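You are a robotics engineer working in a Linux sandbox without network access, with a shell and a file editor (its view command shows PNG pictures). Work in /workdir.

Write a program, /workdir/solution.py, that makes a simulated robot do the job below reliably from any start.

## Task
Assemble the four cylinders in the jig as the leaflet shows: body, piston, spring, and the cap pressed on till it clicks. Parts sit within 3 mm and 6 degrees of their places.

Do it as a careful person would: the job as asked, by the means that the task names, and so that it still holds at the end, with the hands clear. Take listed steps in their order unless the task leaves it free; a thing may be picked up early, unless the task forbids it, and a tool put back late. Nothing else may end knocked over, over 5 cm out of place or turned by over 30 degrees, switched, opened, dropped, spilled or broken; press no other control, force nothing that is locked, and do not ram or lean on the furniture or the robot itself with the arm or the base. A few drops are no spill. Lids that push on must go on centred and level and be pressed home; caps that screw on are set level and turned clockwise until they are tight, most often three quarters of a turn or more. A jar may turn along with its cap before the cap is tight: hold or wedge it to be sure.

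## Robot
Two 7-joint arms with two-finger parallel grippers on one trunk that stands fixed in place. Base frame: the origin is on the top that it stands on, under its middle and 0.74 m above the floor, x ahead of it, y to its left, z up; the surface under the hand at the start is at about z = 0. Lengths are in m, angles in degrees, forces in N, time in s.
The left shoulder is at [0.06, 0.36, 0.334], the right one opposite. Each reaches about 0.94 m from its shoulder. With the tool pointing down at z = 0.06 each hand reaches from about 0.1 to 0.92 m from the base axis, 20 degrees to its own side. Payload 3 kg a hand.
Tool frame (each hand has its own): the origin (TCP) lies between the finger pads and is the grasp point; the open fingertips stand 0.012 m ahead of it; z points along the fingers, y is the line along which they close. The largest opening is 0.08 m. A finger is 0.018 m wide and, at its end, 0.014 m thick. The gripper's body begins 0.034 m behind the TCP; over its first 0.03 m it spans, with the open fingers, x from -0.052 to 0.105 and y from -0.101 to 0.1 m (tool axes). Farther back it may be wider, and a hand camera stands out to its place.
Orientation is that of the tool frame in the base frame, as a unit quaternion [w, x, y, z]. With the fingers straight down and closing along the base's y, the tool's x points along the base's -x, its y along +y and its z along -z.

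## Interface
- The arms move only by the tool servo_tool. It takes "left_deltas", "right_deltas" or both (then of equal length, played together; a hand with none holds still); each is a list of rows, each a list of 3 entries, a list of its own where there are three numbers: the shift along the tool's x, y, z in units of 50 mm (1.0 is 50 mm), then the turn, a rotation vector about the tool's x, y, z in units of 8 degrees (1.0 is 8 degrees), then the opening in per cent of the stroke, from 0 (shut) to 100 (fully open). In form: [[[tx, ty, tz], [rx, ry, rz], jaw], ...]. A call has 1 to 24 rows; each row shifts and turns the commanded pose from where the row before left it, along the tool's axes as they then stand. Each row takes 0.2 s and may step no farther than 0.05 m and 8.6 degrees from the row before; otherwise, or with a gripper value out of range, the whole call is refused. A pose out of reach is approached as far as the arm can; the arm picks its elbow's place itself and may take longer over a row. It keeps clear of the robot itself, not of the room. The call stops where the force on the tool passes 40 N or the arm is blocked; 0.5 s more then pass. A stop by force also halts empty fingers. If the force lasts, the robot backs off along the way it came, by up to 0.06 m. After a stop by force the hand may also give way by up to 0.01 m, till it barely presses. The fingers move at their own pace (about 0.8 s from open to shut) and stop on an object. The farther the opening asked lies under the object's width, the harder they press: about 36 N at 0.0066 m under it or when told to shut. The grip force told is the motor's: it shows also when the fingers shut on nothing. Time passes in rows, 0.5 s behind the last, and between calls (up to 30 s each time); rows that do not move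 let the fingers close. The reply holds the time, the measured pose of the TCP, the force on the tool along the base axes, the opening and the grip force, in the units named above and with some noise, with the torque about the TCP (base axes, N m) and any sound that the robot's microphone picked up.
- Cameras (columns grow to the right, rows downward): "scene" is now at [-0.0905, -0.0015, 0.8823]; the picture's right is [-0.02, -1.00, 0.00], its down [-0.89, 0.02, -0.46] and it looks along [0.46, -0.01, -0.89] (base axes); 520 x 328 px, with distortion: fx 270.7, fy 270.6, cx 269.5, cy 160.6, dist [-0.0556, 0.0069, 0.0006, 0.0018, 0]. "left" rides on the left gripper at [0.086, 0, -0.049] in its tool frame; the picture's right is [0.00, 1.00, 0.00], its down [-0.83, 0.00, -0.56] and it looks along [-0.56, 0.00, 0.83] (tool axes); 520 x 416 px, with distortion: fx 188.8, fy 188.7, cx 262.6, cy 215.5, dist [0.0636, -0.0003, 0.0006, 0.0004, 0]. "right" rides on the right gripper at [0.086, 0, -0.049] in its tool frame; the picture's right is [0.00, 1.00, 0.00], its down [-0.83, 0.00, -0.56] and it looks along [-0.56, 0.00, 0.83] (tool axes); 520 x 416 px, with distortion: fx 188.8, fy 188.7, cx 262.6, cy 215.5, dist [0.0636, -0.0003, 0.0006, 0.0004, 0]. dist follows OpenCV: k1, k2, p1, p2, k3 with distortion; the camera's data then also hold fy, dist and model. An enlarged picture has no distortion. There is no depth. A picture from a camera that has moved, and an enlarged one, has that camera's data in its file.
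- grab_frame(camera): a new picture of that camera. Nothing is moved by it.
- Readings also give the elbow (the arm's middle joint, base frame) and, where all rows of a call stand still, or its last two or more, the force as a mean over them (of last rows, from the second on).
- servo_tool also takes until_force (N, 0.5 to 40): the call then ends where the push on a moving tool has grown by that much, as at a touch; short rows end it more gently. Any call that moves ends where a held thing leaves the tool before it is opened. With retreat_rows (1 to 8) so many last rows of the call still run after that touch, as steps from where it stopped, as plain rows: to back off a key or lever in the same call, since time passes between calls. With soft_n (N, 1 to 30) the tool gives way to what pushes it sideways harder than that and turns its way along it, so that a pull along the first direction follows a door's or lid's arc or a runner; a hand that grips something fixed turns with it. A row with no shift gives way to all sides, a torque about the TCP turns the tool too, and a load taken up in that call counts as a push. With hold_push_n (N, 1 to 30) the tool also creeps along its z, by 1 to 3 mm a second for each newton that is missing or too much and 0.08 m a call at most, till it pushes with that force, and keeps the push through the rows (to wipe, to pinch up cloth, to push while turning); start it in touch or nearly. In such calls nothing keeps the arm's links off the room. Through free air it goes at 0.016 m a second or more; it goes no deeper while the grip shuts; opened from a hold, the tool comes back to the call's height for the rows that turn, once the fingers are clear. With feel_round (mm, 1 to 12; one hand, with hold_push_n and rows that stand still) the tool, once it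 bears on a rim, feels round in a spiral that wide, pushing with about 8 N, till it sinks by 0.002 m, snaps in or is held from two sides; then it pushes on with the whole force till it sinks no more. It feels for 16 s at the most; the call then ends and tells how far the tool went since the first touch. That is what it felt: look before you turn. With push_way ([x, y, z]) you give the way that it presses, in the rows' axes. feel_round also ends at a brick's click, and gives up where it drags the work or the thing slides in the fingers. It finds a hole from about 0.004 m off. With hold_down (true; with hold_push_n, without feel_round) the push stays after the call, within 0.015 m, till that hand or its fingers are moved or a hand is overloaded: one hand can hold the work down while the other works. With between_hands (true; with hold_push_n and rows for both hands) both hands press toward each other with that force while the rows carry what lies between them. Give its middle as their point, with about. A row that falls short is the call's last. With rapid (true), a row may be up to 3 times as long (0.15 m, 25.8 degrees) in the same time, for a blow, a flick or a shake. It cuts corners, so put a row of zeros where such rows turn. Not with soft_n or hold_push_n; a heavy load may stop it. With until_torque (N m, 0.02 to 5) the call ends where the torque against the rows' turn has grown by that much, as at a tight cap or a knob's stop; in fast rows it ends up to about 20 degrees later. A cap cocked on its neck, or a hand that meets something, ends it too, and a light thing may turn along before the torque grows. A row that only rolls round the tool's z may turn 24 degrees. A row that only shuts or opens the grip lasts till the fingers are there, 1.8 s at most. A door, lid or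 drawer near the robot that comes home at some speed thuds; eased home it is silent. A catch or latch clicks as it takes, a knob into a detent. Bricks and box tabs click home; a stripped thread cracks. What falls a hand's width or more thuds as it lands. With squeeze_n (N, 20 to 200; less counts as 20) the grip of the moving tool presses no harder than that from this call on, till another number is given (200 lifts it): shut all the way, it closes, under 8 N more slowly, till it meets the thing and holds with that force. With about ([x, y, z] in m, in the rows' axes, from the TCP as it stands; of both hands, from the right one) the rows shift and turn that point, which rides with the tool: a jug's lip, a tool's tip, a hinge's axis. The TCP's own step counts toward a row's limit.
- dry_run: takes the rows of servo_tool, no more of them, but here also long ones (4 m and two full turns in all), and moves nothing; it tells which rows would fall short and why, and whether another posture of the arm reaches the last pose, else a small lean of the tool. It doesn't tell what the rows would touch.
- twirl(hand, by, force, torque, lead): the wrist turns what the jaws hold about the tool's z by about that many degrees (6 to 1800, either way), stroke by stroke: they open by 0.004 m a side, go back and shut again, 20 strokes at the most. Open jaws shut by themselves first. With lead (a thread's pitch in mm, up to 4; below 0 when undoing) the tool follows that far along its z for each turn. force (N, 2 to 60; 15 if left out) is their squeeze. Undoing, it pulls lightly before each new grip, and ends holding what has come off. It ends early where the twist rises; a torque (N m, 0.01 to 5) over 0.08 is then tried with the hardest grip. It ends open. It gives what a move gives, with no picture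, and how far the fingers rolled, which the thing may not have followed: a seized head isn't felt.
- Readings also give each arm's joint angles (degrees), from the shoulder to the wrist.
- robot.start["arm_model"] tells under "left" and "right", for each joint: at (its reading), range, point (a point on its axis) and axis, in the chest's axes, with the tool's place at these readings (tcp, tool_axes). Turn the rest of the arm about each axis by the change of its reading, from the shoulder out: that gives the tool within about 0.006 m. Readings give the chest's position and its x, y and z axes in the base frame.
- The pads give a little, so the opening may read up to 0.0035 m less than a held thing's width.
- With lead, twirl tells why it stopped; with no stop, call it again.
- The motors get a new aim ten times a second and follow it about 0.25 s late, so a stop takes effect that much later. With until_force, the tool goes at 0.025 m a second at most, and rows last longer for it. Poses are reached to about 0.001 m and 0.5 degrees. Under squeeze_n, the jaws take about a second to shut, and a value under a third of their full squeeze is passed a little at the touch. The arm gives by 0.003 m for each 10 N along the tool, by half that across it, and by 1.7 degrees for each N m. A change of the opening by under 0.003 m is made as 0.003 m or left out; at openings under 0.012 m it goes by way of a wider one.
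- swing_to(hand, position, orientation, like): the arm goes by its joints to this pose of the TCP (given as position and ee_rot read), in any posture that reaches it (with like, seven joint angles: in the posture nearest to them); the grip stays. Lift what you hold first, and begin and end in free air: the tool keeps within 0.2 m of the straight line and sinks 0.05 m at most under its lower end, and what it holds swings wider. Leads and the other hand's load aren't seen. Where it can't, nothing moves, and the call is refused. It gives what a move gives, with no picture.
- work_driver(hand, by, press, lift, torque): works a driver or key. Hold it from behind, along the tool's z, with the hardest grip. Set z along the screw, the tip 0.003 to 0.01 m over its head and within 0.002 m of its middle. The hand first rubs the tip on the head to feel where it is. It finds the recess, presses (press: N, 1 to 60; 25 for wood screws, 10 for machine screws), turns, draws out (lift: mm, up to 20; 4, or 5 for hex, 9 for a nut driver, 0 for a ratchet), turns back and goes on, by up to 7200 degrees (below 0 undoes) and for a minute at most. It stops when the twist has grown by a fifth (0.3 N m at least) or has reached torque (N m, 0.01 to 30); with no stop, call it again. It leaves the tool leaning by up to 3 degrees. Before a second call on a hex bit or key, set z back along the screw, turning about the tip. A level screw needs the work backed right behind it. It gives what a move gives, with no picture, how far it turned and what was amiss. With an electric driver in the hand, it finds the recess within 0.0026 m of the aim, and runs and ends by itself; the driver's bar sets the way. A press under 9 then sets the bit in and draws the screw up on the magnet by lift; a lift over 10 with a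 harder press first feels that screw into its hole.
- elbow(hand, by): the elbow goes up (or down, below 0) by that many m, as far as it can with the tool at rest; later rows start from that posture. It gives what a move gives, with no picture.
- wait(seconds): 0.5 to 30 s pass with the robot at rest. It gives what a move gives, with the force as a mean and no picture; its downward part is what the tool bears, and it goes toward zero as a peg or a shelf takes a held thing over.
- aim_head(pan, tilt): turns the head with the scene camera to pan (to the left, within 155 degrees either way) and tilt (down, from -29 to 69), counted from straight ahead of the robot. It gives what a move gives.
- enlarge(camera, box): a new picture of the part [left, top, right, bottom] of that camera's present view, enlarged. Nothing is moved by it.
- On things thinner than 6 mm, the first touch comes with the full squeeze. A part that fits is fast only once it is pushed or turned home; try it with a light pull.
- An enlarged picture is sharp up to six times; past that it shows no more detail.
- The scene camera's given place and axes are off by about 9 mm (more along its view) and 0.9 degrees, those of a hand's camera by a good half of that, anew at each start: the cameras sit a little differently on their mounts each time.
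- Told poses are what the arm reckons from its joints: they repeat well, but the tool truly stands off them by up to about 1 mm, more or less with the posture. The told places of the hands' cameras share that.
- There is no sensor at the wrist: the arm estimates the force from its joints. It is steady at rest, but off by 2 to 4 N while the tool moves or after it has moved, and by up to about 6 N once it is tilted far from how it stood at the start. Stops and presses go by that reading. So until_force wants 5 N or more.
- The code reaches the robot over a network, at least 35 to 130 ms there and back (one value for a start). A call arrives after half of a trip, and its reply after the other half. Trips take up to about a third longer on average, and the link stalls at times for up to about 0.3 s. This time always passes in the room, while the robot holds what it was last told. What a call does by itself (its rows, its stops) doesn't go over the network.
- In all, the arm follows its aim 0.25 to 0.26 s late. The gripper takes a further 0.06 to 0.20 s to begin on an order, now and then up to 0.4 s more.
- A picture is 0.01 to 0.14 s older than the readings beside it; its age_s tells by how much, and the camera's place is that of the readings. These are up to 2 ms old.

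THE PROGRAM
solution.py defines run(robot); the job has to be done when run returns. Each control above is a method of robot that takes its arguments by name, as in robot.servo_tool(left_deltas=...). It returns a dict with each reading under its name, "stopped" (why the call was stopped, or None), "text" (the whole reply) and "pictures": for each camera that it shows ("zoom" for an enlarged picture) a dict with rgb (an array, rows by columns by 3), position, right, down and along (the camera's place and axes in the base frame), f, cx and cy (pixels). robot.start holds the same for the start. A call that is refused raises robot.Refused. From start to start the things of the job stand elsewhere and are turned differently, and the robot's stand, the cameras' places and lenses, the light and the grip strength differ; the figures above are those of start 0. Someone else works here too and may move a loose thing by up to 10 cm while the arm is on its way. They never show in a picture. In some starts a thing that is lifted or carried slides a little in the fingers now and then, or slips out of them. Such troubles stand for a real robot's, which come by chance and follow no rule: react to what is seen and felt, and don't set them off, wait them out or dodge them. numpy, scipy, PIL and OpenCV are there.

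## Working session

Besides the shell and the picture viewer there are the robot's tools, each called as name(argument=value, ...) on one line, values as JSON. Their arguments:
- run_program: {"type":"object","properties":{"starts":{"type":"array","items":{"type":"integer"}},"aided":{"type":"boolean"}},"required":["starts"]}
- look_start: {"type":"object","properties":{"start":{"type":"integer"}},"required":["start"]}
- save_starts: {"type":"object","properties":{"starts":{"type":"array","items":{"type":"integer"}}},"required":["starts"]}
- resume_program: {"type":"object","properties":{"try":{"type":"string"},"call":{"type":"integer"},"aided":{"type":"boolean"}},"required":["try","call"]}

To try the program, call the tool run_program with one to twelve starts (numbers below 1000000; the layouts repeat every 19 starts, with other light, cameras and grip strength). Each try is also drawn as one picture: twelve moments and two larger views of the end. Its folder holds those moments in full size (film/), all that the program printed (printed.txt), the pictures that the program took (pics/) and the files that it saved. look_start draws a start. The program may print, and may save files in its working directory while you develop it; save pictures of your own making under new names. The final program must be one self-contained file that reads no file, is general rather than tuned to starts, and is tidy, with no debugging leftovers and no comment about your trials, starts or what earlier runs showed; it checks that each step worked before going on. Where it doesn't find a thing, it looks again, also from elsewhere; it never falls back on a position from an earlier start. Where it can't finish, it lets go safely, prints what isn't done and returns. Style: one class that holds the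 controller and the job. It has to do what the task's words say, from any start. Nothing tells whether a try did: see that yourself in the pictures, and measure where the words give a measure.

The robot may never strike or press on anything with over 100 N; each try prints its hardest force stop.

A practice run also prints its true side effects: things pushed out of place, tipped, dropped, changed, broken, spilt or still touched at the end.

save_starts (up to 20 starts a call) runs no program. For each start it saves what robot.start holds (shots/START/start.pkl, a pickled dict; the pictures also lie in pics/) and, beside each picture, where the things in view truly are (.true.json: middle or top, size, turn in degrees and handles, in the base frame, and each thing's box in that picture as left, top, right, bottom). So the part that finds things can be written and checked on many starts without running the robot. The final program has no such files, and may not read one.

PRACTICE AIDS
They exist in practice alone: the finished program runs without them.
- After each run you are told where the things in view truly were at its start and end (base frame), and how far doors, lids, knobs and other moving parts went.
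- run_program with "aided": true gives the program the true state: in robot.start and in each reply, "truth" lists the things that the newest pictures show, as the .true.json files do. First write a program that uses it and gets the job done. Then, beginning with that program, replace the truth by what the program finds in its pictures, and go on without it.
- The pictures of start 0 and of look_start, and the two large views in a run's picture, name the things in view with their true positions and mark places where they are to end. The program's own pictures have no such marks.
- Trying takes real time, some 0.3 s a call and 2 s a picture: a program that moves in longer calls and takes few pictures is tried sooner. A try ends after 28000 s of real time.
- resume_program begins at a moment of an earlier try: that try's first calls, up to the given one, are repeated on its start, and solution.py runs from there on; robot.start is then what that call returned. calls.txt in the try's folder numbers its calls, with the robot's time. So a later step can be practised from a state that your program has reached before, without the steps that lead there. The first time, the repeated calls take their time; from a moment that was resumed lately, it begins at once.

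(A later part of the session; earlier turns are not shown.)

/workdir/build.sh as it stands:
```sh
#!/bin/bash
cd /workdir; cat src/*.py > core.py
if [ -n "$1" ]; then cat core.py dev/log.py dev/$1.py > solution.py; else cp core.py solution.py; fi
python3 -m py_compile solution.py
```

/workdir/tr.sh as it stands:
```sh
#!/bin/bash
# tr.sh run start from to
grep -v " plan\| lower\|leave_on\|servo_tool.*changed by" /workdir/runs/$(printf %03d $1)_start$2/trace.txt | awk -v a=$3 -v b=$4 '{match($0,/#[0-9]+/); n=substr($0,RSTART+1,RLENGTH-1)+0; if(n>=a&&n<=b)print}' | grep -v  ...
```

resume_program(try="025_start20", call=329, aided=true)

```text
start 20: the program ran to its end; ended at 504 s after 10 calls; force stops 0; side effects: cy spring2 is still touched; picture: runs/027_start20/film.png
truly, at the start (base frame, m): black cylinder body middle [0.368, 0.28, 0.041], turned -90.0 degrees; small silver piston middle [0.357, -0.155, 0.024], turned -89.0 degrees; red cylinder body middle [0.533, 0.422, 0.017], turned -74.0 degrees; large black piston middle [0.237, -0.157, 0.024], turned -89.0 degrees; return spring middle [0.515, 0.034, 0.007], turned 80.0 degrees; silver cylinder body middle [0.394, 0.382, 0.017], turned -74.0 degrees; large black piston middle [0.417, -0.154, 0.024], turned -89.0 degrees; black cylinder body middle [0.463, 0.402, 0.017], turned -74.0 degrees; small silver piston middle [0.297, -0.156, 0.024], turned -89.0 degrees; blue end cap middle [0.184, -0.272, 0.01], turned -92.0 degrees; blue end cap middle [0.252, -0.275, 0.01], turned -92.0 degrees; blue end cap middle [0.319, -0.278, 0.01], turned -92.0 degrees; blue end cap middle [0.387, -0.281, 0.01], turned -92.0 degrees; leaflet middle [0.649, 0.011, 0.133], turned -89.0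 degrees; pressure gauge middle [0.473, 0.537, 0.027], turned -90.0 degrees; green air coupling middle [0.473, 0.593, 0.027], turned -90.0 degrees
truly, at the end (base frame, m): black cylinder body middle [0.298, 0.183, 0.027], turned -60.0 degrees; small silver piston middle [0.298, -0.023, 0.037], turned -44.0 degrees; red cylinder body middle [0.298, 0.114, 0.027], turned -149.0 degrees; large black piston middle [0.298, 0.114, 0.037], turned -74.0 degrees; silver cylinder body middle [0.298, 0.047, 0.027], turned -119.0 degrees; large black piston middle [0.298, 0.047, 0.037], turned -104.0 degrees; return spring middle [0.36, 0.361, 0.678], turned 30.0 degrees; black cylinder body middle [0.298, -0.022, 0.027], turned -164.0 degrees; small silver piston middle [0.298, 0.183, 0.037], turned -58.0 degrees; return spring middle [0.395, -0.343, 0.007], turned 170.0 degrees; blue end cap middle [0.183, -0.273, 0.01], turned -92.0 degrees; blue end cap middle [0.251, -0.275, 0.01], turned -92.0 degrees; blue end cap middle [0.319, -0.278, 0.01], turned -92.0 degrees; blue end cap middle [0.387, -0.28, 0.01], turned -92.0 degrees
[ -61.   69.  136.  155.  -64.   51. -145.]
  #1 servo_tool t=495.8 left p=[0.2186, -0.0146, 0.4415] F=[0.5, -1.0, 0.4] op=0.0125/25.2 q=[ -61.   69.  135.  155.  -64.   51. -145.] stop=None []
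  #2 swing_to REFUSED it found no way there; nothing moved
  #3 swing_to t=499.5 left p=[0.4495, 0.1656, 0.2157] F=[-1.4, -0.8, -1.6] op=0.0125/25.1 q=[-30.  19.  68. 125. -32.  84. -72.] stop=None []
  #4 swing_to REFUSED it found no way there; nothing moved
  #5 swing_to t=501.5 left p=[0.4933, 0.2729, 0.4288] F=[0.3, -1.2, -2.7] op=0.0125/24.8 q=[-15.  -6.  33. 110. -16. 101. -36.] stop=None []
  #6 swing_to t=503.3 left p=[0.355, 0.3595, 0.6869] F=[1.1, -0.9, -0.2] op=0.0125/25.2 q=[  0. -32.   0.  95.   0. 117.   0.] stop=None []
  #7 servo_tool t=504.5 left p=[0.3551, 0.3607, 0.6871] F=[1.0, -0.6, 0.0] op=0.0124/25.0 q=[ -0. -32.   0.  95.  -0. 117.  -0.] stop=None []
True
```

```bash
cd /workdir && ./build.sh trace && (python3 kinsim.py 0,0 0 1 2 3 4 5 6 7 8 > v/k1.txt 2>&1 & python3 kinsim.py 0,0 9 10 11 12 13 14 15 16 17 18 > v/k2.txt 2>&1; wait); cut -c1-260 v/k1.txt v/k2.txt | sed 's/tilts \[[^]]*\]//'
```

```text
0 (0.0, 0.0) [4, 4, 4, 4] 4 calls 307 swings 18 q4 162 maxstrain 0.7  [] slant0.2:silver body slant0.2:spring down:spring[438.7, -122.3, 0.0] slant0.2:
1 (0.0, 0.0) [4, 4, 4, 4] 4 calls 319 swings 17 q4 161 maxstrain 1.9  [] down:spring[177.4, 4.5, 0.0] down:spring[527.0, -236.0, 0.0] 47s
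2 (0.0, 0.0) [4, 4, 4, 4] 4 calls 317 swings 17 q4 165 maxstrain 0.5  [] down:spring[520.0, 94.8, 0.0] 57s
3 (0.0, 0.0) [4, 4, 4, 4] 4 calls 287 swings 14 q4 162 maxstrain 0.7  [] slant0.2:black body slant0.2:spring slant0.2:cap 43s
4 (0.0, 0.0) [4, 4, 4, 4] 4 calls 289 swings 13 q4 160 maxstrain 0.5  [] slant0.2:cap 38s
5 (0.0, 0.0) [4, 4, 4, 4] 4 calls 322 swings 17 q4 163 maxstrain 0.7  [] slant0.2:black body down:spring[487.3, -164.2, 0.0] down:spring[417.4, -184.5, 0.0] slant0.2:cap slant0
6 (0.0, 0.0) [4, 4, 4, 4] 4 calls 279 swings 7 q4 165 maxstrain 1.3  [] slant0.2:black body slant0.2:cap 44s
7 (0.0, 0.0) [4, 4, 4, 4] 4 calls 292 swings 14 q4 170 maxstrain 1.3  [] slant0.2:silver body slant0.2:red body 46s
8 (0.0, 0.0) [4, 4, 4, 4] 4 calls 323 swings 19 q4 163 maxstrain 0.6  [] slant0.2:silver body slant0.2:black piston slant0.2:spring down:spring[520.0, 313.0,
9 (0.0, 0.0) [4, 4, 4, 4] 4 calls 289 swings 13 q4 161 maxstrain 0.7  [] slant0.2:black body slant0.2:spring 50s
10 (0.0, 0.0) [4, 4, 4, 4] 4 calls 291 swings 9 q4 165 maxstrain 1.0  [] down:spring[484.7, -17.3, 0.0] 43s
11 (0.0, 0.0) [4, 4, 4, 4] 4 calls 294 swings 14 q4 162 maxstrain 0.5  [] slant0.2:black body 46s
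12 (0.0, 0.0) [4, 4, 4, 4] 4 calls 299 swings 20 q4 163 maxstrain 0.8  [] slant0.2:black piston slant0.2:cap 40s
13 (0.0, 0.0) [4, 4, 4, 4] 4 calls 306 swings 15 q4 166 maxstrain 0.8  [] slant0.2:red body down:spring[176.4, 6.2, 0.0] 52s
14 (0.0, 0.0) [4, 4, 4, 4] 4 calls 278 swings 9 q4 164 maxstrain 0.7  [] 35s
15 (0.0, 0.0) [4, 4, 4, 4] 4 calls 289 swings 11 q4 163 maxstrain 0.8  [] down:spring[508.5, 60.0, 0.0] slant0.2:spring 39s
16 (0.0, 0.0) [4, 4, 4, 4] 4 calls 285 swings 13 q4 160 maxstrain 0.6  [] slant0.2:red body slant0.2:black body 43s
17 (0.0, 0.0) [4, 4, 4, 4] 4 calls 288 swings 15 q4 165 maxstrain 0.7  [] slant0.2:spring 47s
18 (0.0, 0.0) [4, 4, 4, 4] 4 calls 308 swings 17 q4 170 maxstrain 1.2  [] down:spring[176.4, -6.2, 0.0] slant0.2:cap 45s
```

run_program(starts=[20,29,34,40,43,47,51,56], aided=true)

```text
start 20: the program ran to its end; ended at 880 s after 553 calls; force stops 0; side effects: none; picture: runs/028_start20/film.png
truly, at the start (base frame, m): black cylinder body middle [0.368, 0.28, 0.041], turned -90.0 degrees; small silver piston middle [0.357, -0.155, 0.024], turned -89.0 degrees; red cylinder body middle [0.533, 0.422, 0.017], turned -74.0 degrees; large black piston middle [0.237, -0.157, 0.024], turned -89.0 degrees; return spring middle [0.515, 0.034, 0.007], turned 80.0 degrees; silver cylinder body middle [0.394, 0.382, 0.017], turned -74.0 degrees; large black piston middle [0.417, -0.154, 0.024], turned -89.0 degrees; black cylinder body middle [0.463, 0.402, 0.017], turned -74.0 degrees; small silver piston middle [0.297, -0.156, 0.024], turned -89.0 degrees; blue end cap middle [0.184, -0.272, 0.01], turned -92.0 degrees; blue end cap middle [0.252, -0.275, 0.01], turned -92.0 degrees; blue end cap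 middle [0.319, -0.278, 0.01], turned -92.0 degrees; blue end cap middle [0.387, -0.281, 0.01], turned -92.0 degrees; leaflet middle [0.649, 0.011, 0.133], turned -89.0 degrees; pressure gauge middle [0.473, 0.537, 0.027], turned -90.0 degrees; green air coupling middle [0.473, 0.593, 0.027], turned -90.0 degrees
truly, at the end (base frame, m): black cylinder body middle [0.298, 0.183, 0.027], turned -61.0 degrees; small silver piston middle [0.297, -0.022, 0.037], turned -60.0 degrees; red cylinder body middle [0.298, 0.114, 0.027], turned -134.0 degrees; large black piston middle [0.298, 0.114, 0.037], turned -59.0 degrees; silver cylinder body middle [0.298, 0.046, 0.027], turned -133.0 degrees; large black piston middle [0.298, 0.045, 0.037], turned -134.0 degrees; return spring middle [0.298, 0.044, 0.029], turned 131.0 degrees; black cylinder body middle [0.297, -0.022, 0.027], turned -166.0 degrees; return spring middle [0.296, -0.021, 0.029], turned 7.0 degrees; blue end cap middle [0.298, 0.046, 0.042], turned 102.0 degrees; blue end cap middle [0.298, 0.182, 0.043], turned -48.0 degrees; blue end cap middle [0.298, 0.115, 0.043], turned -47.0 degrees; blue end cap middle [0.297, -0.022, 0.043], turned -122.0 degrees
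stacks [4, 4, 4, 4] pressed [0, 1, 2, 3] calls 553 pics 138 time 880.4 bumps 0 put_down@336 ease_off@361 put_down@371 search_near@473

start 29: the program ran to its end; ended at 796 s after 516 calls; force stops 0; side effects: none; picture: runs/028_start29/film.png
truly, at the start (base frame, m): black cylinder body middle [0.368, 0.28, 0.041], turned -90.0 degrees; small silver piston middle [0.402, -0.134, 0.024], turned -85.0 degrees; red cylinder body middle [0.404, 0.429, 0.017], turned -84.0 degrees; large black piston middle [0.283, -0.145, 0.024], turned -85.0 degrees; return spring middle [0.417, -0.073, 0.007], turned 0.0 degrees; silver cylinder body middle [0.261, 0.414, 0.017], turned -84.0 degrees; large black piston middle [0.462, -0.129, 0.024], turned -85.0 degrees; return spring middle [0.485, -0.067, 0.007], turned -156.0 degrees; black cylinder body middle [0.332, 0.421, 0.017], turned -84.0 degrees; small silver piston middle [0.343, -0.139, 0.024], turned -85.0 degrees; blue end cap middle [0.22, -0.279, 0.01], turned -110.0 degrees; blue end cap middle [0.284, -0.302, 0.01], turned -110.0 degrees; blue end cap middle [0.348, -0.326, 0.01], turned -110.0 degrees; blue end cap middle [0.412, -0.349, 0.01], turned -110.0 degrees; leaflet middle [0.642, 0.02, 0.133], turned -90.0 degrees; pressure gauge middle [0.473, 0.537, 0.027], turned -90.0 degrees
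truly, at the end (base frame, m): black cylinder body middle [0.298, 0.182, 0.027], turned -75.0 degrees; small silver piston middle [0.299, -0.022, 0.037], turned -56.0 degrees; return spring middle [0.298, 0.181, 0.029], turned -99.0 degrees; red cylinder body middle [0.298, 0.114, 0.027], turned -147.0 degrees; return spring middle [0.298, 0.045, 0.029], turned 30.0 degrees; silver cylinder body middle [0.298, 0.046, 0.027], turned -39.0 degrees; return spring middle [0.299, -0.023, 0.029], turned 97.0 degrees; black cylinder body middle [0.298, -0.022, 0.027], turned -24.0 degrees; blue end cap middle [0.298, 0.182, 0.043], turned -65.0 degrees; blue end cap middle [0.298, 0.114, 0.043], turned 100.0 degrees; blue end cap middle [0.298, 0.046, 0.042], turned -139.0 degrees; blue end cap middle [0.298, -0.022, 0.043], turned -118.0 degrees
stacks [4, 4, 4, 4] pressed [0, 1, 2, 3] calls 516 pics 130 time 795.7 bumps 0 put_down@347

start 34: the program ran to its end; ended at 1434 s after 1068 calls; force stops 0; side effects: none; picture: runs/028_start34/film.png
truly, at the start (base frame, m): black cylinder body middle [0.368, 0.28, 0.041], turned -90.0 degrees; small silver piston middle [0.385, -0.151, 0.024], turned -90.0 degrees; return spring middle [0.368, 0.073, 0.007], turned -92.0 degrees; red cylinder body middle [0.397, 0.396, 0.017], turned -105.0 degrees; large black piston middle [0.265, -0.151, 0.024], turned -90.0 degrees; return spring middle [0.39, -0.183, 0.011], turned -167.0 degrees; silver cylinder body middle [0.257, 0.433, 0.017], turned -105.0 degrees; large black piston middle [0.445, -0.151, 0.024], turned -90.0 degrees; return spring middle [0.436, 0.209, 0.007], turned 90.0 degrees; black cylinder body middle [0.327, 0.414,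 0.017], turned -105.0 degrees; small silver piston middle [0.325, -0.151, 0.024], turned -90.0 degrees; return spring middle [0.46, 0.048, 0.007], turned 86.0 degrees; blue end cap middle [0.253, -0.334, 0.01], turned -71.0 degrees; blue end cap middle [0.318, -0.312, 0.01], turned -71.0 degrees; blue end cap middle [0.382, -0.29, 0.01], turned -71.0 degrees; blue end cap middle [0.446, -0.269, 0.01], turned -71.0 degrees
truly, at the end (base frame, m): black cylinder body middle [0.299, 0.182, 0.027], turned -59.0 degrees; small silver piston middle [0.298, -0.022, 0.037], turned -45.0 degrees; red cylinder body middle [0.298, 0.114, 0.027], turned -100.0 degrees; large black piston middle [0.298, 0.115, 0.037], turned -76.0 degrees; silver cylinder body middle [0.298, 0.046, 0.027], turned -60.0 degrees; large black piston middle [0.183, 0.002, 0.009], turned -3.0 degrees; return spring middle [0.436, 0.209, 0.007], turned 90.0 degrees; black cylinder body middle [0.298, -0.022, 0.027], turned -45.0 degrees; blue end cap middle [0.253, -0.334, 0.01], turned -71.0 degrees; blue end cap middle [0.318, -0.312, 0.01], turned -71.0 degrees; blue end cap middle [0.298, -0.022, 0.043], turned 4.0 degrees; blue end cap middle [0.299, 0.182, 0.043], turned 4.0 degrees
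Not done: cylinder 2 from the left lacks black piston, spring, cap.
 Not done: cylinder 3 from the left lacks black piston, spring, cap.
stacks [4, 1, 1, 4] pressed [0, 3] calls 1068 pics 391 time 1434.3 bumps 0 insert@233 search_near@241 insert@269 put_down@301 insert@314 put_down@346 insert@359 search_near@361 search_near@391 put_down@421 measure@426 search_near@430 put_down@460 measure@468 search_near@472 put_down@507 measure@526 search_near@530 put_down@563 measure@571 search_near@575 put_down@595 measure@603 search_near@607 put_down@627 measure@632 search_near@634 put_down@649 measure@654 search_near@656 search_near@676 search_all@693 search_all@777 search_all@863

start 40: the program ran to its end; ended at 1023 s after 620 calls; force stops 0; side effects: none; picture: runs/028_start40/film.png
truly, at the start (base frame, m): black cylinder body middle [0.368, -0.02, 0.041], turned -90.0 degrees; small silver piston middle [0.428, -0.44, 0.024], turned -89.0 degrees; return spring middle [0.437, 0.095, 0.01], turned -91.0 degrees; red cylinder body middle [0.405, 0.117, 0.017], turned -91.0 degrees; large black piston middle [0.308, -0.442, 0.024], turned -89.0 degrees; silver cylinder body middle [0.261, 0.119, 0.017], turned -91.0 degrees; large black piston middle [0.488, -0.44, 0.024], turned -89.0 degrees; return spring middle [0.483, -0.168, 0.007], turned 33.0 degrees; black cylinder body middle [0.333, 0.118, 0.017], turned -91.0 degrees; small silver piston middle [0.368, -0.441, 0.024], turned -89.0 degrees; return spring middle [0.507, -0.661, 0.007], turned 70.0 degrees; blue end cap middle [0.299, -0.568, 0.01], turned -98.0 degrees; blue end cap middle [0.367, -0.577, 0.01], turned -98.0 degrees; blue end cap middle [0.434, -0.586, 0.01],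 turned -98.0 degrees; pressure gauge middle [0.473, 0.237, 0.027], turned -90.0 degrees; long green tray middle [0.398, -0.441, 0.005], turned -89.0 degrees
truly, at the end (base frame, m): black cylinder body middle [0.298, -0.118, 0.027], turned -106.0 degrees; small silver piston middle [0.298, -0.321, 0.037], turned -61.0 degrees; return spring middle [0.299, -0.32, 0.029], turned 125.0 degrees; red cylinder body middle [0.298, -0.186, 0.027], turned -122.0 degrees; silver cylinder body middle [0.298, -0.254, 0.027], turned -106.0 degrees; black cylinder body middle [0.298, -0.322, 0.027], turned -47.0 degrees; blue end cap middle [0.297, -0.118, 0.043], turned -7.0 degrees; blue end cap middle [0.298, -0.186, 0.042], turned -23.0 degrees; blue end cap middle [0.297, -0.254, 0.043], turned -37.0 degrees; blue end cap middle [0.299, -0.321, 0.043], turned -68.0 degrees
stacks [4, 4, 4, 4] pressed [0, 1, 2, 3] calls 620 pics 153 time 1023.3 bumps 0 search_near@342 search_near@358 search_near@379 search_near@398 search_near@419 put_down@439

start 43: the program ran to its end; ended at 861 s after 520 calls; force stops 0; side effects: none; picture: runs/028_start43/film.png
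truly, at the start (base frame, m): black cylinder body middle [0.388, 0.181, 0.043], turned 93.0 degrees; small silver piston middle [0.404, -0.262, 0.024], turned -90.0 degrees; red cylinder body middle [0.469, 0.305, 0.017], turned -80.0 degrees; large black piston middle [0.284, -0.261, 0.024], turned -90.0 degrees; return spring middle [0.484, -0.006, 0.007], turned 131.0 degrees; silver cylinder body middle [0.327, 0.28, 0.017], turned -80.0 degrees; large black piston middle [0.464, -0.262, 0.024], turned -90.0 degrees; return spring middle [0.575, -0.365, 0.007], turned 88.0 degrees; black cylinder body middle [0.398, 0.292, 0.017], turned -80.0 degrees; small silver piston middle [0.344, -0.261, 0.024], turned -90.0 degrees; blue end cap middle [0.316, -0.39, 0.01], turned -89.0 degrees; blue end cap middle [0.384, -0.389, 0.01], turned -89.0 degrees; blue end cap middle [0.452, -0.387, 0.01], turned -89.0 degrees; blue end cap middle [0.52, -0.386, 0.01], turned -89.0 degrees; leaflet middle [0.642, -0.08, 0.133], turned -90.0 degrees; pressure gauge middle [0.473, 0.437, 0.027], turned -90.0 degrees
truly, at the end (base frame, m): black cylinder body middle [0.298, 0.081, 0.027], turned 107.0 degrees; small silver piston middle [0.298, -0.122, 0.037], turned -121.0 degrees; return spring middle [0.298, 0.081, 0.029], turned 152.0 degrees; red cylinder body middle [0.298, 0.013, 0.027], turned -109.0 degrees; return spring middle [0.297, 0.013, 0.029], turned 117.0 degrees; silver cylinder body middle [0.298, -0.054, 0.027], turned -34.0 degrees; large black piston middle [0.298, -0.054, 0.037], turned -45.0 degrees; return spring middle [0.296, -0.123, 0.029], turned -54.0 degrees; black cylinder body middle [0.298, -0.122, 0.027], turned 127.0 degrees; blue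 end cap middle [0.298, 0.082, 0.043], turned -149.0 degrees; blue end cap middle [0.298, 0.013, 0.043], turned -179.0 degrees; blue end cap middle [0.298, -0.054, 0.043], turned -74.0 degrees; blue end cap middle [0.298, -0.122, 0.042], turned -14.0 degrees
stacks [4, 4, 4, 4] pressed [0, 1, 2, 3] calls 520 pics 131 time 860.7 bumps 0 put_down@315 put_down@353 ease_off@502

start 47: the program ran to its end; ended at 894 s after 600 calls; force stops 0; side effects: none; picture: runs/028_start47/film.png
truly, at the start (base frame, m): black cylinder body middle [0.318, 0.28, 0.041], turned -90.0 degrees; small silver piston middle [0.31, -0.155, 0.024], turned -90.0 degrees; return spring middle [0.389, -0.056, 0.007], turned 129.0 degrees; red cylinder body middle [0.456, 0.389, 0.017], turned -91.0 degrees; large black piston middle [0.19, -0.155, 0.024], turned -90.0 degrees; silver cylinder body middle [0.312, 0.391, 0.017], turned -91.0 degrees; large black piston middle [0.37, -0.154, 0.024], turned -90.0 degrees; return spring middle [0.446, 0.102, 0.007], turned 20.0 degrees; black cylinder body middle [0.384, 0.39, 0.017], turned -91.0 degrees; small silver piston middle [0.25, -0.155, 0.024], turned -90.0 degrees; blue end cap middle [0.212, -0.305, 0.01], turned -81.0 degrees; blue end cap middle [0.279, -0.294, 0.01], turned -81.0 degrees; blue end cap middle [0.347, -0.284, 0.01], turned -81.0 degrees; blue end cap middle [0.414, -0.274, 0.01], turned -81.0 degrees; leaflet middle [0.592, 0.02, 0.133], turned -90.0 degrees; pressure gauge middle [0.423, 0.537, 0.027], turned -90.0 degrees
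truly, at the end (base frame, m): black cylinder body middle [0.248, 0.182, 0.027], turned -75.0 degrees; small silver piston middle [0.249, 0.182, 0.037], turned -75.0 degrees; red cylinder body middle [0.248, 0.115, 0.027], turned -166.0 degrees; return spring middle [0.248, 0.182, 0.029], turned -153.0 degrees; silver cylinder body middle [0.248, 0.047, 0.027], turned 12.0 degrees; large black piston middle [0.247, 0.115, 0.037], turned -60.0 degrees; return spring middle [0.249, -0.022, 0.029], turned 8.0 degrees; black cylinder body middle [0.249, -0.022, 0.027], turned 75.0 degrees; small silver piston middle [0.249, -0.022, 0.037], turned -56.0 degrees; return spring middle [0.249, 0.115, 0.029], turned -142.0 degrees; blue end cap middle [0.249, 0.047, 0.043], turned -125.0 degrees; blue end cap middle [0.247, 0.115, 0.043], turned -67.0 degrees; blue end cap middle [0.248, 0.183, 0.043], turned -67.0 degrees; blue end cap middle [0.249, -0.022, 0.043], turned -23.0 degrees
stacks [4, 4, 4, 4] pressed [0, 1, 2, 3] calls 600 pics 188 time 893.8 bumps 0 search_near@247 search_all@267

start 51: the program ran to its end; ended at 864 s after 522 calls; force stops 0; side effects: none; picture: runs/028_start51/film.png
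truly, at the start (base frame, m): black cylinder body middle [0.368, 0.28, 0.041], turned -90.0 degrees; small silver piston middle [0.406, -0.13, 0.024], turned -95.0 degrees; return spring middle [0.3, 0.254, 0.007], turned -166.0 degrees; red cylinder body middle [0.377, 0.43, 0.017], turned -93.0 degrees; large black piston middle [0.286, -0.12, 0.024], turned -95.0 degrees; silver cylinder body middle [0.233, 0.437, 0.017], turned -93.0 degrees; large black piston middle [0.466, -0.134, 0.024], turned -95.0 degrees; return spring middle [0.49, 0.112, 0.007], turned 164.0 degrees; black cylinder body middle [0.305, 0.434, 0.017], turned -93.0 degrees; small silver piston middle [0.346, -0.125, 0.024], turned -95.0 degrees; blue end cap middle [0.227, -0.285, 0.01], turned -84.0 degrees; blue end cap middle [0.295, -0.278, 0.01], turned -84.0 degrees; blue end cap middle [0.363, -0.271, 0.01], turned -84.0 degrees; blue end cap middle [0.43, -0.263, 0.01], turned -84.0 degrees; leaflet middle [0.64, 0.029, 0.133], turned -89.0 degrees; spring holder middle [0.424, 0.054, 0.009], turned -84.0 degrees
truly, at the end (base frame, m): black cylinder body middle [0.297, 0.182, 0.027], turned -74.0 degrees; small silver piston middle [0.297, -0.021, 0.037], turned -60.0 degrees; return spring middle [0.298, 0.182, 0.029], turned -151.0 degrees; red cylinder body middle [0.299, 0.114, 0.027], turned -77.0 degrees; return spring middle [0.299, -0.021, 0.029], turned -128.0 degrees; silver cylinder body middle [0.298, 0.046, 0.027], turned -168.0 degrees; return spring middle [0.299, 0.114, 0.029], turned 159.0 degrees; black cylinder body middle [0.298, -0.022, 0.027], turned -151.0 degrees; blue end cap middle [0.298, -0.021, 0.043], turned -120.0 degrees; blue end cap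 middle [0.299, 0.114, 0.043], turned -113.0 degrees; blue end cap middle [0.297, 0.182, 0.042], turned -143.0 degrees; blue end cap middle [0.299, 0.046, 0.043], turned -24.0 degrees
stacks [4, 4, 4, 4] pressed [0, 1, 2, 3] calls 522 pics 130 time 863.7 bumps 0 put_down@350

start 56: the program ran to its end; ended at 993 s after 710 calls; force stops 0; side effects: none; picture: runs/028_start56/film.png
truly, at the start (base frame, m): black cylinder body middle [0.368, 0.18, 0.041], turned -90.0 degrees; small silver piston middle [0.352, -0.233, 0.024], turned -99.0 degrees; return spring middle [0.502, 0.07, 0.007], turned -101.0 degrees; red cylinder body middle [0.433, 0.293, 0.017], turned -85.0 degrees; large black piston middle [0.233, -0.215, 0.024], turned -99.0 degrees; silver cylinder body middle [0.29, 0.282, 0.017], turned -85.0 degrees; large black piston middle [0.411, -0.242, 0.024], turned -99.0 degrees; black cylinder body middle [0.362, 0.287, 0.017], turned -85.0 degrees; small silver piston middle [0.292, -0.224, 0.024], turned -99.0 degrees; blue end cap middle [0.334, -0.387, 0.01], turned -83.0 degrees; blue end cap middle [0.401, -0.379, 0.01], turned -83.0 degrees; blue end cap middle [0.469, -0.371, 0.01], turned -83.0 degrees; blue end cap middle [0.537, -0.363, 0.01], turned -83.0 degrees; leaflet middle [0.642, -0.08, 0.133], turned -90.0 degrees; pressure gauge middle [0.473, 0.437, 0.027], turned -90.0 degrees; green air coupling middle [0.473, 0.493, 0.027], turned -90.0 degrees
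truly, at the end (base frame, m): black cylinder body middle [0.298, 0.082, 0.027], turned -92.0 degrees; small silver piston middle [0.298, -0.123, 0.037], turned -108.0 degrees; return spring middle [0.298, -0.124, 0.029], turned -113.0 degrees; red cylinder body middle [0.298, 0.014, 0.027], turned -41.0 degrees; large black piston middle [0.298, 0.014, 0.037], turned -55.0 degrees; return spring middle [0.373, 0.257, 0.01], turned -168.0 degrees; silver cylinder body middle [0.298, -0.053, 0.027], turned -117.0 degrees; large black piston middle [0.298, -0.053, 0.037], turned -102.0 degrees; black cylinder body middle [0.298, -0.122, 0.027], turned -116.0 degrees; small silver piston middle [0.299, 0.082, 0.037], turned 49.0 degrees; blue end cap middle [0.298, 0.082, 0.042], turned -173.0 degrees; blue end cap middle [0.298, 0.014, 0.043], turned -160.0 degrees; blue end cap middle [0.298, -0.123, 0.043], turned -108.0 degrees; blue end cap middle [0.537, -0.363, 0.01], turned -83.0 degrees
Not done: cylinder 3 from the left lacks black piston, spring, cap.
stacks [4, 4, 1, 4] pressed [0, 1, 3] calls 710 pics 280 time 992.8 bumps 0 search_near@121 insert@256 search_near@264 search_all@286 search_all@361 ease_off@445 search_all@445
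```

```bash
cd /workdir; sed -i 's/ pick\\|line_up/ pick/' tr.sh; ./tr.sh 28 34 220 365 270
```

```text
    #225-227 t=341 measure[right, [<black piston [266.9, -151.2, 4.0] UP>], 0.0180, 60.0000] -> [<black piston [266.6, -151.4, 4.0] UP>] | off truth [1.6, -0.4, -0.5] tilt 0
    #227-233 t=354 grip[<black piston [266.6, -151.4, 4.0] UP>, right, [266.6, -151.4, 44.9], R(yaw 60 tilt 30)] -> None held <black piston [-20.4, -0.0, 35.3] ax[0.5, 0.0, -0.86]> holds True
    #233-235 t=356 measure[right, [<red body [299.2, 113.7, 14.0] UP>], 0.0060, 75.0081] -> [<red body [299.3, 113.2, 14.0] UP>] | off truth [1.3, 0.2, -0.5] tilt 0
    #236-237 t=358 line_up -> [299.2, 113.2, 14.0] held <black piston [-20.8, -1.4, 35.9] ax[0.5, 0.0, -0.86]> holds True | off truth [1.0, -0.1, -0.8] tilt 0 was <black piston [-20.4, -0.0, 35.3] ax[0.5, 0.0, -0.86]> shift [-0.1, 0.0, -0.0]
  #240 servo_tool t=363.9 right p=[0.2985, 0.1145, 0.0705] F=[-3.5, 2.5, 1.8] op=0.0/22.6 q=[ 69.  36.  -5. 105.  -3.  68.  -9.] stop=stopped in row 13 (right hand): the held thing left the tool; the comm []
  #233-241 t=365 insert[right, 1] -> False
  #241-261 t=380 search_near[right, black piston, [298.5, 114.5, 70.5]] -> None <black piston [446.9, -151.2, 3.0] UP>
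#225-261 t=380 add_part[1] -> None stacks [2, 1, 1, 1] clicked []
    #261-263 t=385 measure[right, [<black piston [446.9, -151.2, 3.0] UP>], 0.0180, 15.0000] -> [<black piston [446.2, -151.5, 3.0] UP>] | off truth [1.2, -0.5, -1.5] tilt 0
    #263-269 t=398 grip[<black piston [446.2, -151.5, 3.0] UP>, right, [446.2, -151.5, 41.0], R(yaw 15 tilt 0)] -> None held <black piston [-0.1, 0.0, 38.4] ax[0.0, 0.0, -1.0]> holds True
    #269-271 t=400 measure[right, [<red body [299.3, 113.2, 14.0] UP>], 0.0060, 60.0000] -> [<red body [299.3, 113.1, 14.0] UP>] | off truth [1.3, 0.1, -0.5] tilt 0
    #272-273 t=402 line_up -> [299.1, 113.3, 14.0] held <black piston [-0.1, -1.6, 39.4] ax[-0.0, -0.0, -1.0]> holds True | off truth [1.0, 0.1, -1.7] tilt 0 was <black piston [-0.1, 0.0, 38.4] ax[0.0, 0.0, -1.0]> shift [-0.2, 0.1, -0.0]
    #276-277 t=406 line_up -> [299.4, 113.1, 14.0] held <black piston [-0.1, -1.4, 37.5] ax[-0.0, -0.0, -1.0]> holds True | off truth [1.2, 0.2, -0.4] tilt 0 was <black piston [-0.1, -1.6, 39.4] ax[-0.0, -0.0, -1.0]> shift [0.0, -0.0, -0.0]
    #280-281 t=409 line_up -> [299.0, 113.3, 14.0] held <black piston [-0.1, -1.0, 38.2] ax[0.0, -0.0, -1.0]> holds True | off truth [1.0, 0.9, -1.0] tilt 2 was <black piston [-0.1, -1.4, 37.5] ax[-0.0, -0.0, -1.0]> shift [-0.3, 0.2, -0.0]
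    #284-285 t=413 line_up -> [299.0, 113.3, 14.0] held <black piston [-0.1, -1.0, 38.1] ax[-0.0, 0.0, -1.0]> holds True | off truth [1.2, 0.4, -0.4] tilt 1 was <black piston [-0.1, -1.0, 38.2] ax[0.0, -0.0, -1.0]> shift [-0.3, 0.2, 0.0]
    #288-289 t=416 line_up -> [299.0, 113.3, 14.0] held <black piston [-0.1, -1.0, 37.8] ax[-0.0, 0.0, -1.0]> holds True | off truth [1.6, 0.5, -1.0] tilt 1 was <black piston [-0.1, -1.0, 38.1] ax[-0.0, 0.0, -1.0]> shift [-0.3, 0.2, 0.0]
    #292-293 t=420 line_up -> [299.0, 113.3, 14.0] held <black piston [-0.1, -1.3, 38.3] ax[-0.0, -0.0, -1.0]> holds True | off truth [1.0, 0.4, -0.9] tilt 2 was <black piston [-0.1, -1.0, 37.8] ax[-0.0, 0.0, -1.0]> shift [-0.3, 0.2, -0.0]
    #296-297 t=424 line_up -> [299.2, 113.2, 14.0] held <black piston [-0.1, -1.3, 37.1] ax[-0.0, -0.0, -1.0]> holds True | off truth [2.0, -0.0, -0.3] tilt 2 was <black piston [-0.1, -1.3, 38.3] ax[-0.0, -0.0, -1.0]> shift [-0.1, 0.1, -0.0]
  #269-301 t=429 insert[right, 1] -> False
  #301-306 t=440 put_down[right] -> None
#261-306 t=440 add_part[1] -> None stacks [2, 1, 1, 1] clicked []
    #306-308 t=442 measure[right, [<black piston [500.0, 98.4, 0.0] UP>], 0.0180, -0.0000] -> [<black piston [499.9, 99.7, 0.0] UP>] | off truth [1.9, -0.3, -0.5] tilt 0
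    #308-314 t=453 grip[<black piston [499.9, 99.7, 0.0] UP>, right, [499.9, 99.7, 38.0], R(yaw -15 tilt 0)] -> None held <black piston [0.8, 0.0, 37.6] ax[0.0, -0.0, -1.0]> holds True
    #314-316 t=455 measure[right, [<red body [299.3, 113.1, 14.0] UP>], 0.0060, 15.0000] -> [<red body [299.5, 113.3, 14.0] UP>] | off truth [1.5, -0.7, -0.5] tilt 0
    #317-318 t=456 line_up -> [299.5, 113.4, 14.0] held <black piston [0.8, -0.7, 37.9] ax[0.0, -0.0, -1.0]> holds True | off truth [2.0, -0.3, -0.9] tilt 0 was <black piston [0.8, 0.0, 37.6] ax[0.0, -0.0, -1.0]> shift [-0.0, 0.2, -0.0]
    #321-322 t=460 line_up -> [299.4, 113.5, 14.0] held <black piston [0.8, -0.9, 38.0] ax[0.0, -0.0, -1.0]> holds True | off truth [1.4, -0.1, -0.3] tilt 0 was <black piston [0.8, -0.7, 37.9] ax[0.0, -0.0, -1.0]> shift [-0.1, 0.2, -0.0]
    #325-326 t=464 line_up -> [299.5, 113.5, 14.0] held <black piston [0.8, -0.7, 37.5] ax[0.0, -0.0, -1.0]> holds True | off truth [1.9, -0.5, -0.5] tilt 0 was <black piston [0.8, -0.9, 38.0] ax[0.0, -0.0, -1.0]> shift [-0.1, 0.2, -0.0]
    #329-330 t=467 line_up -> [299.4, 113.5, 14.0] held <black piston [0.8, -0.6, 38.0] ax[0.0, -0.0, -1.0]> holds True | off truth [0.9, -0.6, -0.6] tilt 0 was <black piston [0.8, -0.7, 37.5] ax[0.0, -0.0, -1.0]> shift [-0.1, 0.3, -0.0]
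    #333-334 t=471 line_up -> [299.4, 113.5, 14.0] held <black piston [0.8, -0.7, 37.2] ax[0.0, -0.0, -1.0]> holds True | off truth [1.3, -1.0, -0.2] tilt 0 was <black piston [0.8, -0.6, 38.0] ax[0.0, -0.0, -1.0]> shift [-0.1, 0.3, -0.0]
    #337-338 t=476 line_up -> [299.4, 113.8, 14.0] held <black piston [0.8, -0.6, 37.7] ax[0.0, -0.0, -1.0]> holds True | off truth [1.5, -0.1, -0.2] tilt 0 was <black piston [0.8, -0.7, 37.2] ax[0.0, -0.0, -1.0]> shift [-0.1, 0.5, -0.0]
    #341-342 t=479 line_up -> [299.4, 113.8, 14.0] held <black piston [0.8, -0.5, 38.1] ax[0.0, -0.0, -1.0]> holds True | off truth [1.7, 0.1, -1.2] tilt 1 was <black piston [0.8, -0.6, 37.7] ax[0.0, -0.0, -1.0]> shift [-0.2, 0.6, -0.0]
  #314-346 t=484 insert[right, 1] -> False
  #346-351 t=494 put_down[right] -> None
#306-351 t=494 add_part[1] -> None stacks [2, 1, 1, 1] clicked []
    #351-353 t=496 measure[right, [<black piston [498.7, 119.6, 0.0] UP>], 0.0180, -0.0000] -> [<black piston [498.8, 119.9, 0.0] UP>] | off truth [1.8, -0.1, -0.5] tilt 0
    #353-359 t=508 grip[<black piston [498.8, 119.9, 0.0] UP>, right, [498.8, 119.9, 38.0], R(yaw 0 tilt 0)] -> None held <black piston [-0.3, 0.3, 38.3] ax[-0.0, -0.01, -1.0]> holds True
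  #360 servo_tool t=510.0 right p=[0.3679, 0.1521, 0.1252] F=[-1.7, 0.8, -0.3] op=0.0/22.6 q=[ 66.  28.  -8. 111.  10.  49.  21.] stop=stopped in row 4 (right hand): the held thing left the tool; the comma []
    #359-361 t=510 measure[right, [<red body [299.5, 113.3, 14.0] UP>], 0.0060, 30.0009] -> [<red body [299.5, 113.8, 14.0] UP>] | off truth [1.5, -0.2, -0.5] tilt 0
  #359-361 t=510 insert[right, 1] -> False
  #361-381 t=526 search_near[right, black piston, [367.9, 152.1, 125.2]] -> None <black piston [377.3, 232.1, 12.5] ax[-0.72, -0.63, -0.31]>
#351-381 t=526 add_part[1] -> None stacks [2, 1, 1, 1] clicked []
```

```bash
cd /workdir && ./tr.sh 28 56 243 290 270; grep wanted runs/028*/trace.txt
```

```text
    #248-250 t=379 measure[left, [<black piston [410.3, -241.6, 3.3] UP>], 0.0180, -165.0000] -> [<black piston [410.9, -242.4, 3.3] UP>] | off truth [-0.1, -0.4, -1.2] tilt 0
    #250-256 t=391 grip[<black piston [410.9, -242.4, 3.3] UP>, left, [410.9, -242.4, 41.3], R(yaw -150 tilt 0)] -> None held <black piston [-0.7, -0.1, 38.6] ax[0.0, 0.0, -1.0]> holds True
    #256-258 t=393 measure[left, [<silver body [298.0, -54.2, 14.0] UP>], 0.0060, -149.9998] -> [<silver body [298.1, -53.7, 14.0] UP>] | off truth [0.1, -0.7, -0.5] tilt 0
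    #259-260 t=394 line_up -> [298.1, -53.6, 14.0] held <black piston [-0.7, 0.8, 38.1] ax[0.0, 0.0, -1.0]> holds True | off truth [-0.3, -0.6, -0.5] tilt 0 was <black piston [-0.7, -0.1, 38.6] ax[0.0, 0.0, -1.0]> shift [-0.0, 0.0, -0.0]
  #263 servo_tool t=399.3 left p=[0.2978, -0.0527, 0.0708] F=[0.3, 0.1, 0.1] op=0.0/25.7 q=[ 75.  19. -13. 141.  11.  21. -97.] stop=stopped in row 9 (left hand): the held thing left the tool; the comman []
  #256-264 t=400 insert[left, 2] -> False
  #264-286 t=421 search_near[left, black piston, [297.8, -52.7, 70.8]] -> None 
#248-286 t=421 add_part[2] -> None stacks [2, 2, 1, 1] clicked []
  #286-361 t=488 search_all[] -> None <cap [468.3, -370.8, 4.8] UP> <cap [333.1, -386.3, 5.6] UP> <cap [536.0, -362.9, 4.4] UP> <cap [400.7, -378.5, 4.0] UP> <silver piston [351.1, -232.5, 4.3] UP> <spring [502.1, 70.4, 0.0] UP> <spring [349.8, -123.0, 0.0] UP> <spring 
#286-361 t=488 add_part[2] -> None stacks [2, 2, 1, 1] clicked []
runs/028_start20/trace.txt:wanted ['black body', 'red body', 'silver body', 'black body'] missing {}
runs/028_start29/trace.txt:wanted ['black body', 'red body', 'silver body', 'black body'] missing {}
runs/028_start34/trace.txt:wanted ['black body', 'red body', 'silver body', 'black body'] missing {}
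runs/028_start40/trace.txt:wanted ['black body', 'red body', 'silver body', 'black body'] missing {}
runs/028_start43/trace.txt:wanted ['black body', 'red body', 'silver body', 'black body'] missing {}
runs/028_start47/trace.txt:wanted ['black body', 'red body', 'silver body', 'black body'] missing {'silver piston': 1}
runs/028_start51/trace.txt:wanted ['black body', 'red body', 'silver body', 'black body'] missing {}
runs/028_start56/trace.txt:wanted ['black body', 'red body', 'silver body', 'black body'] missing {}
```

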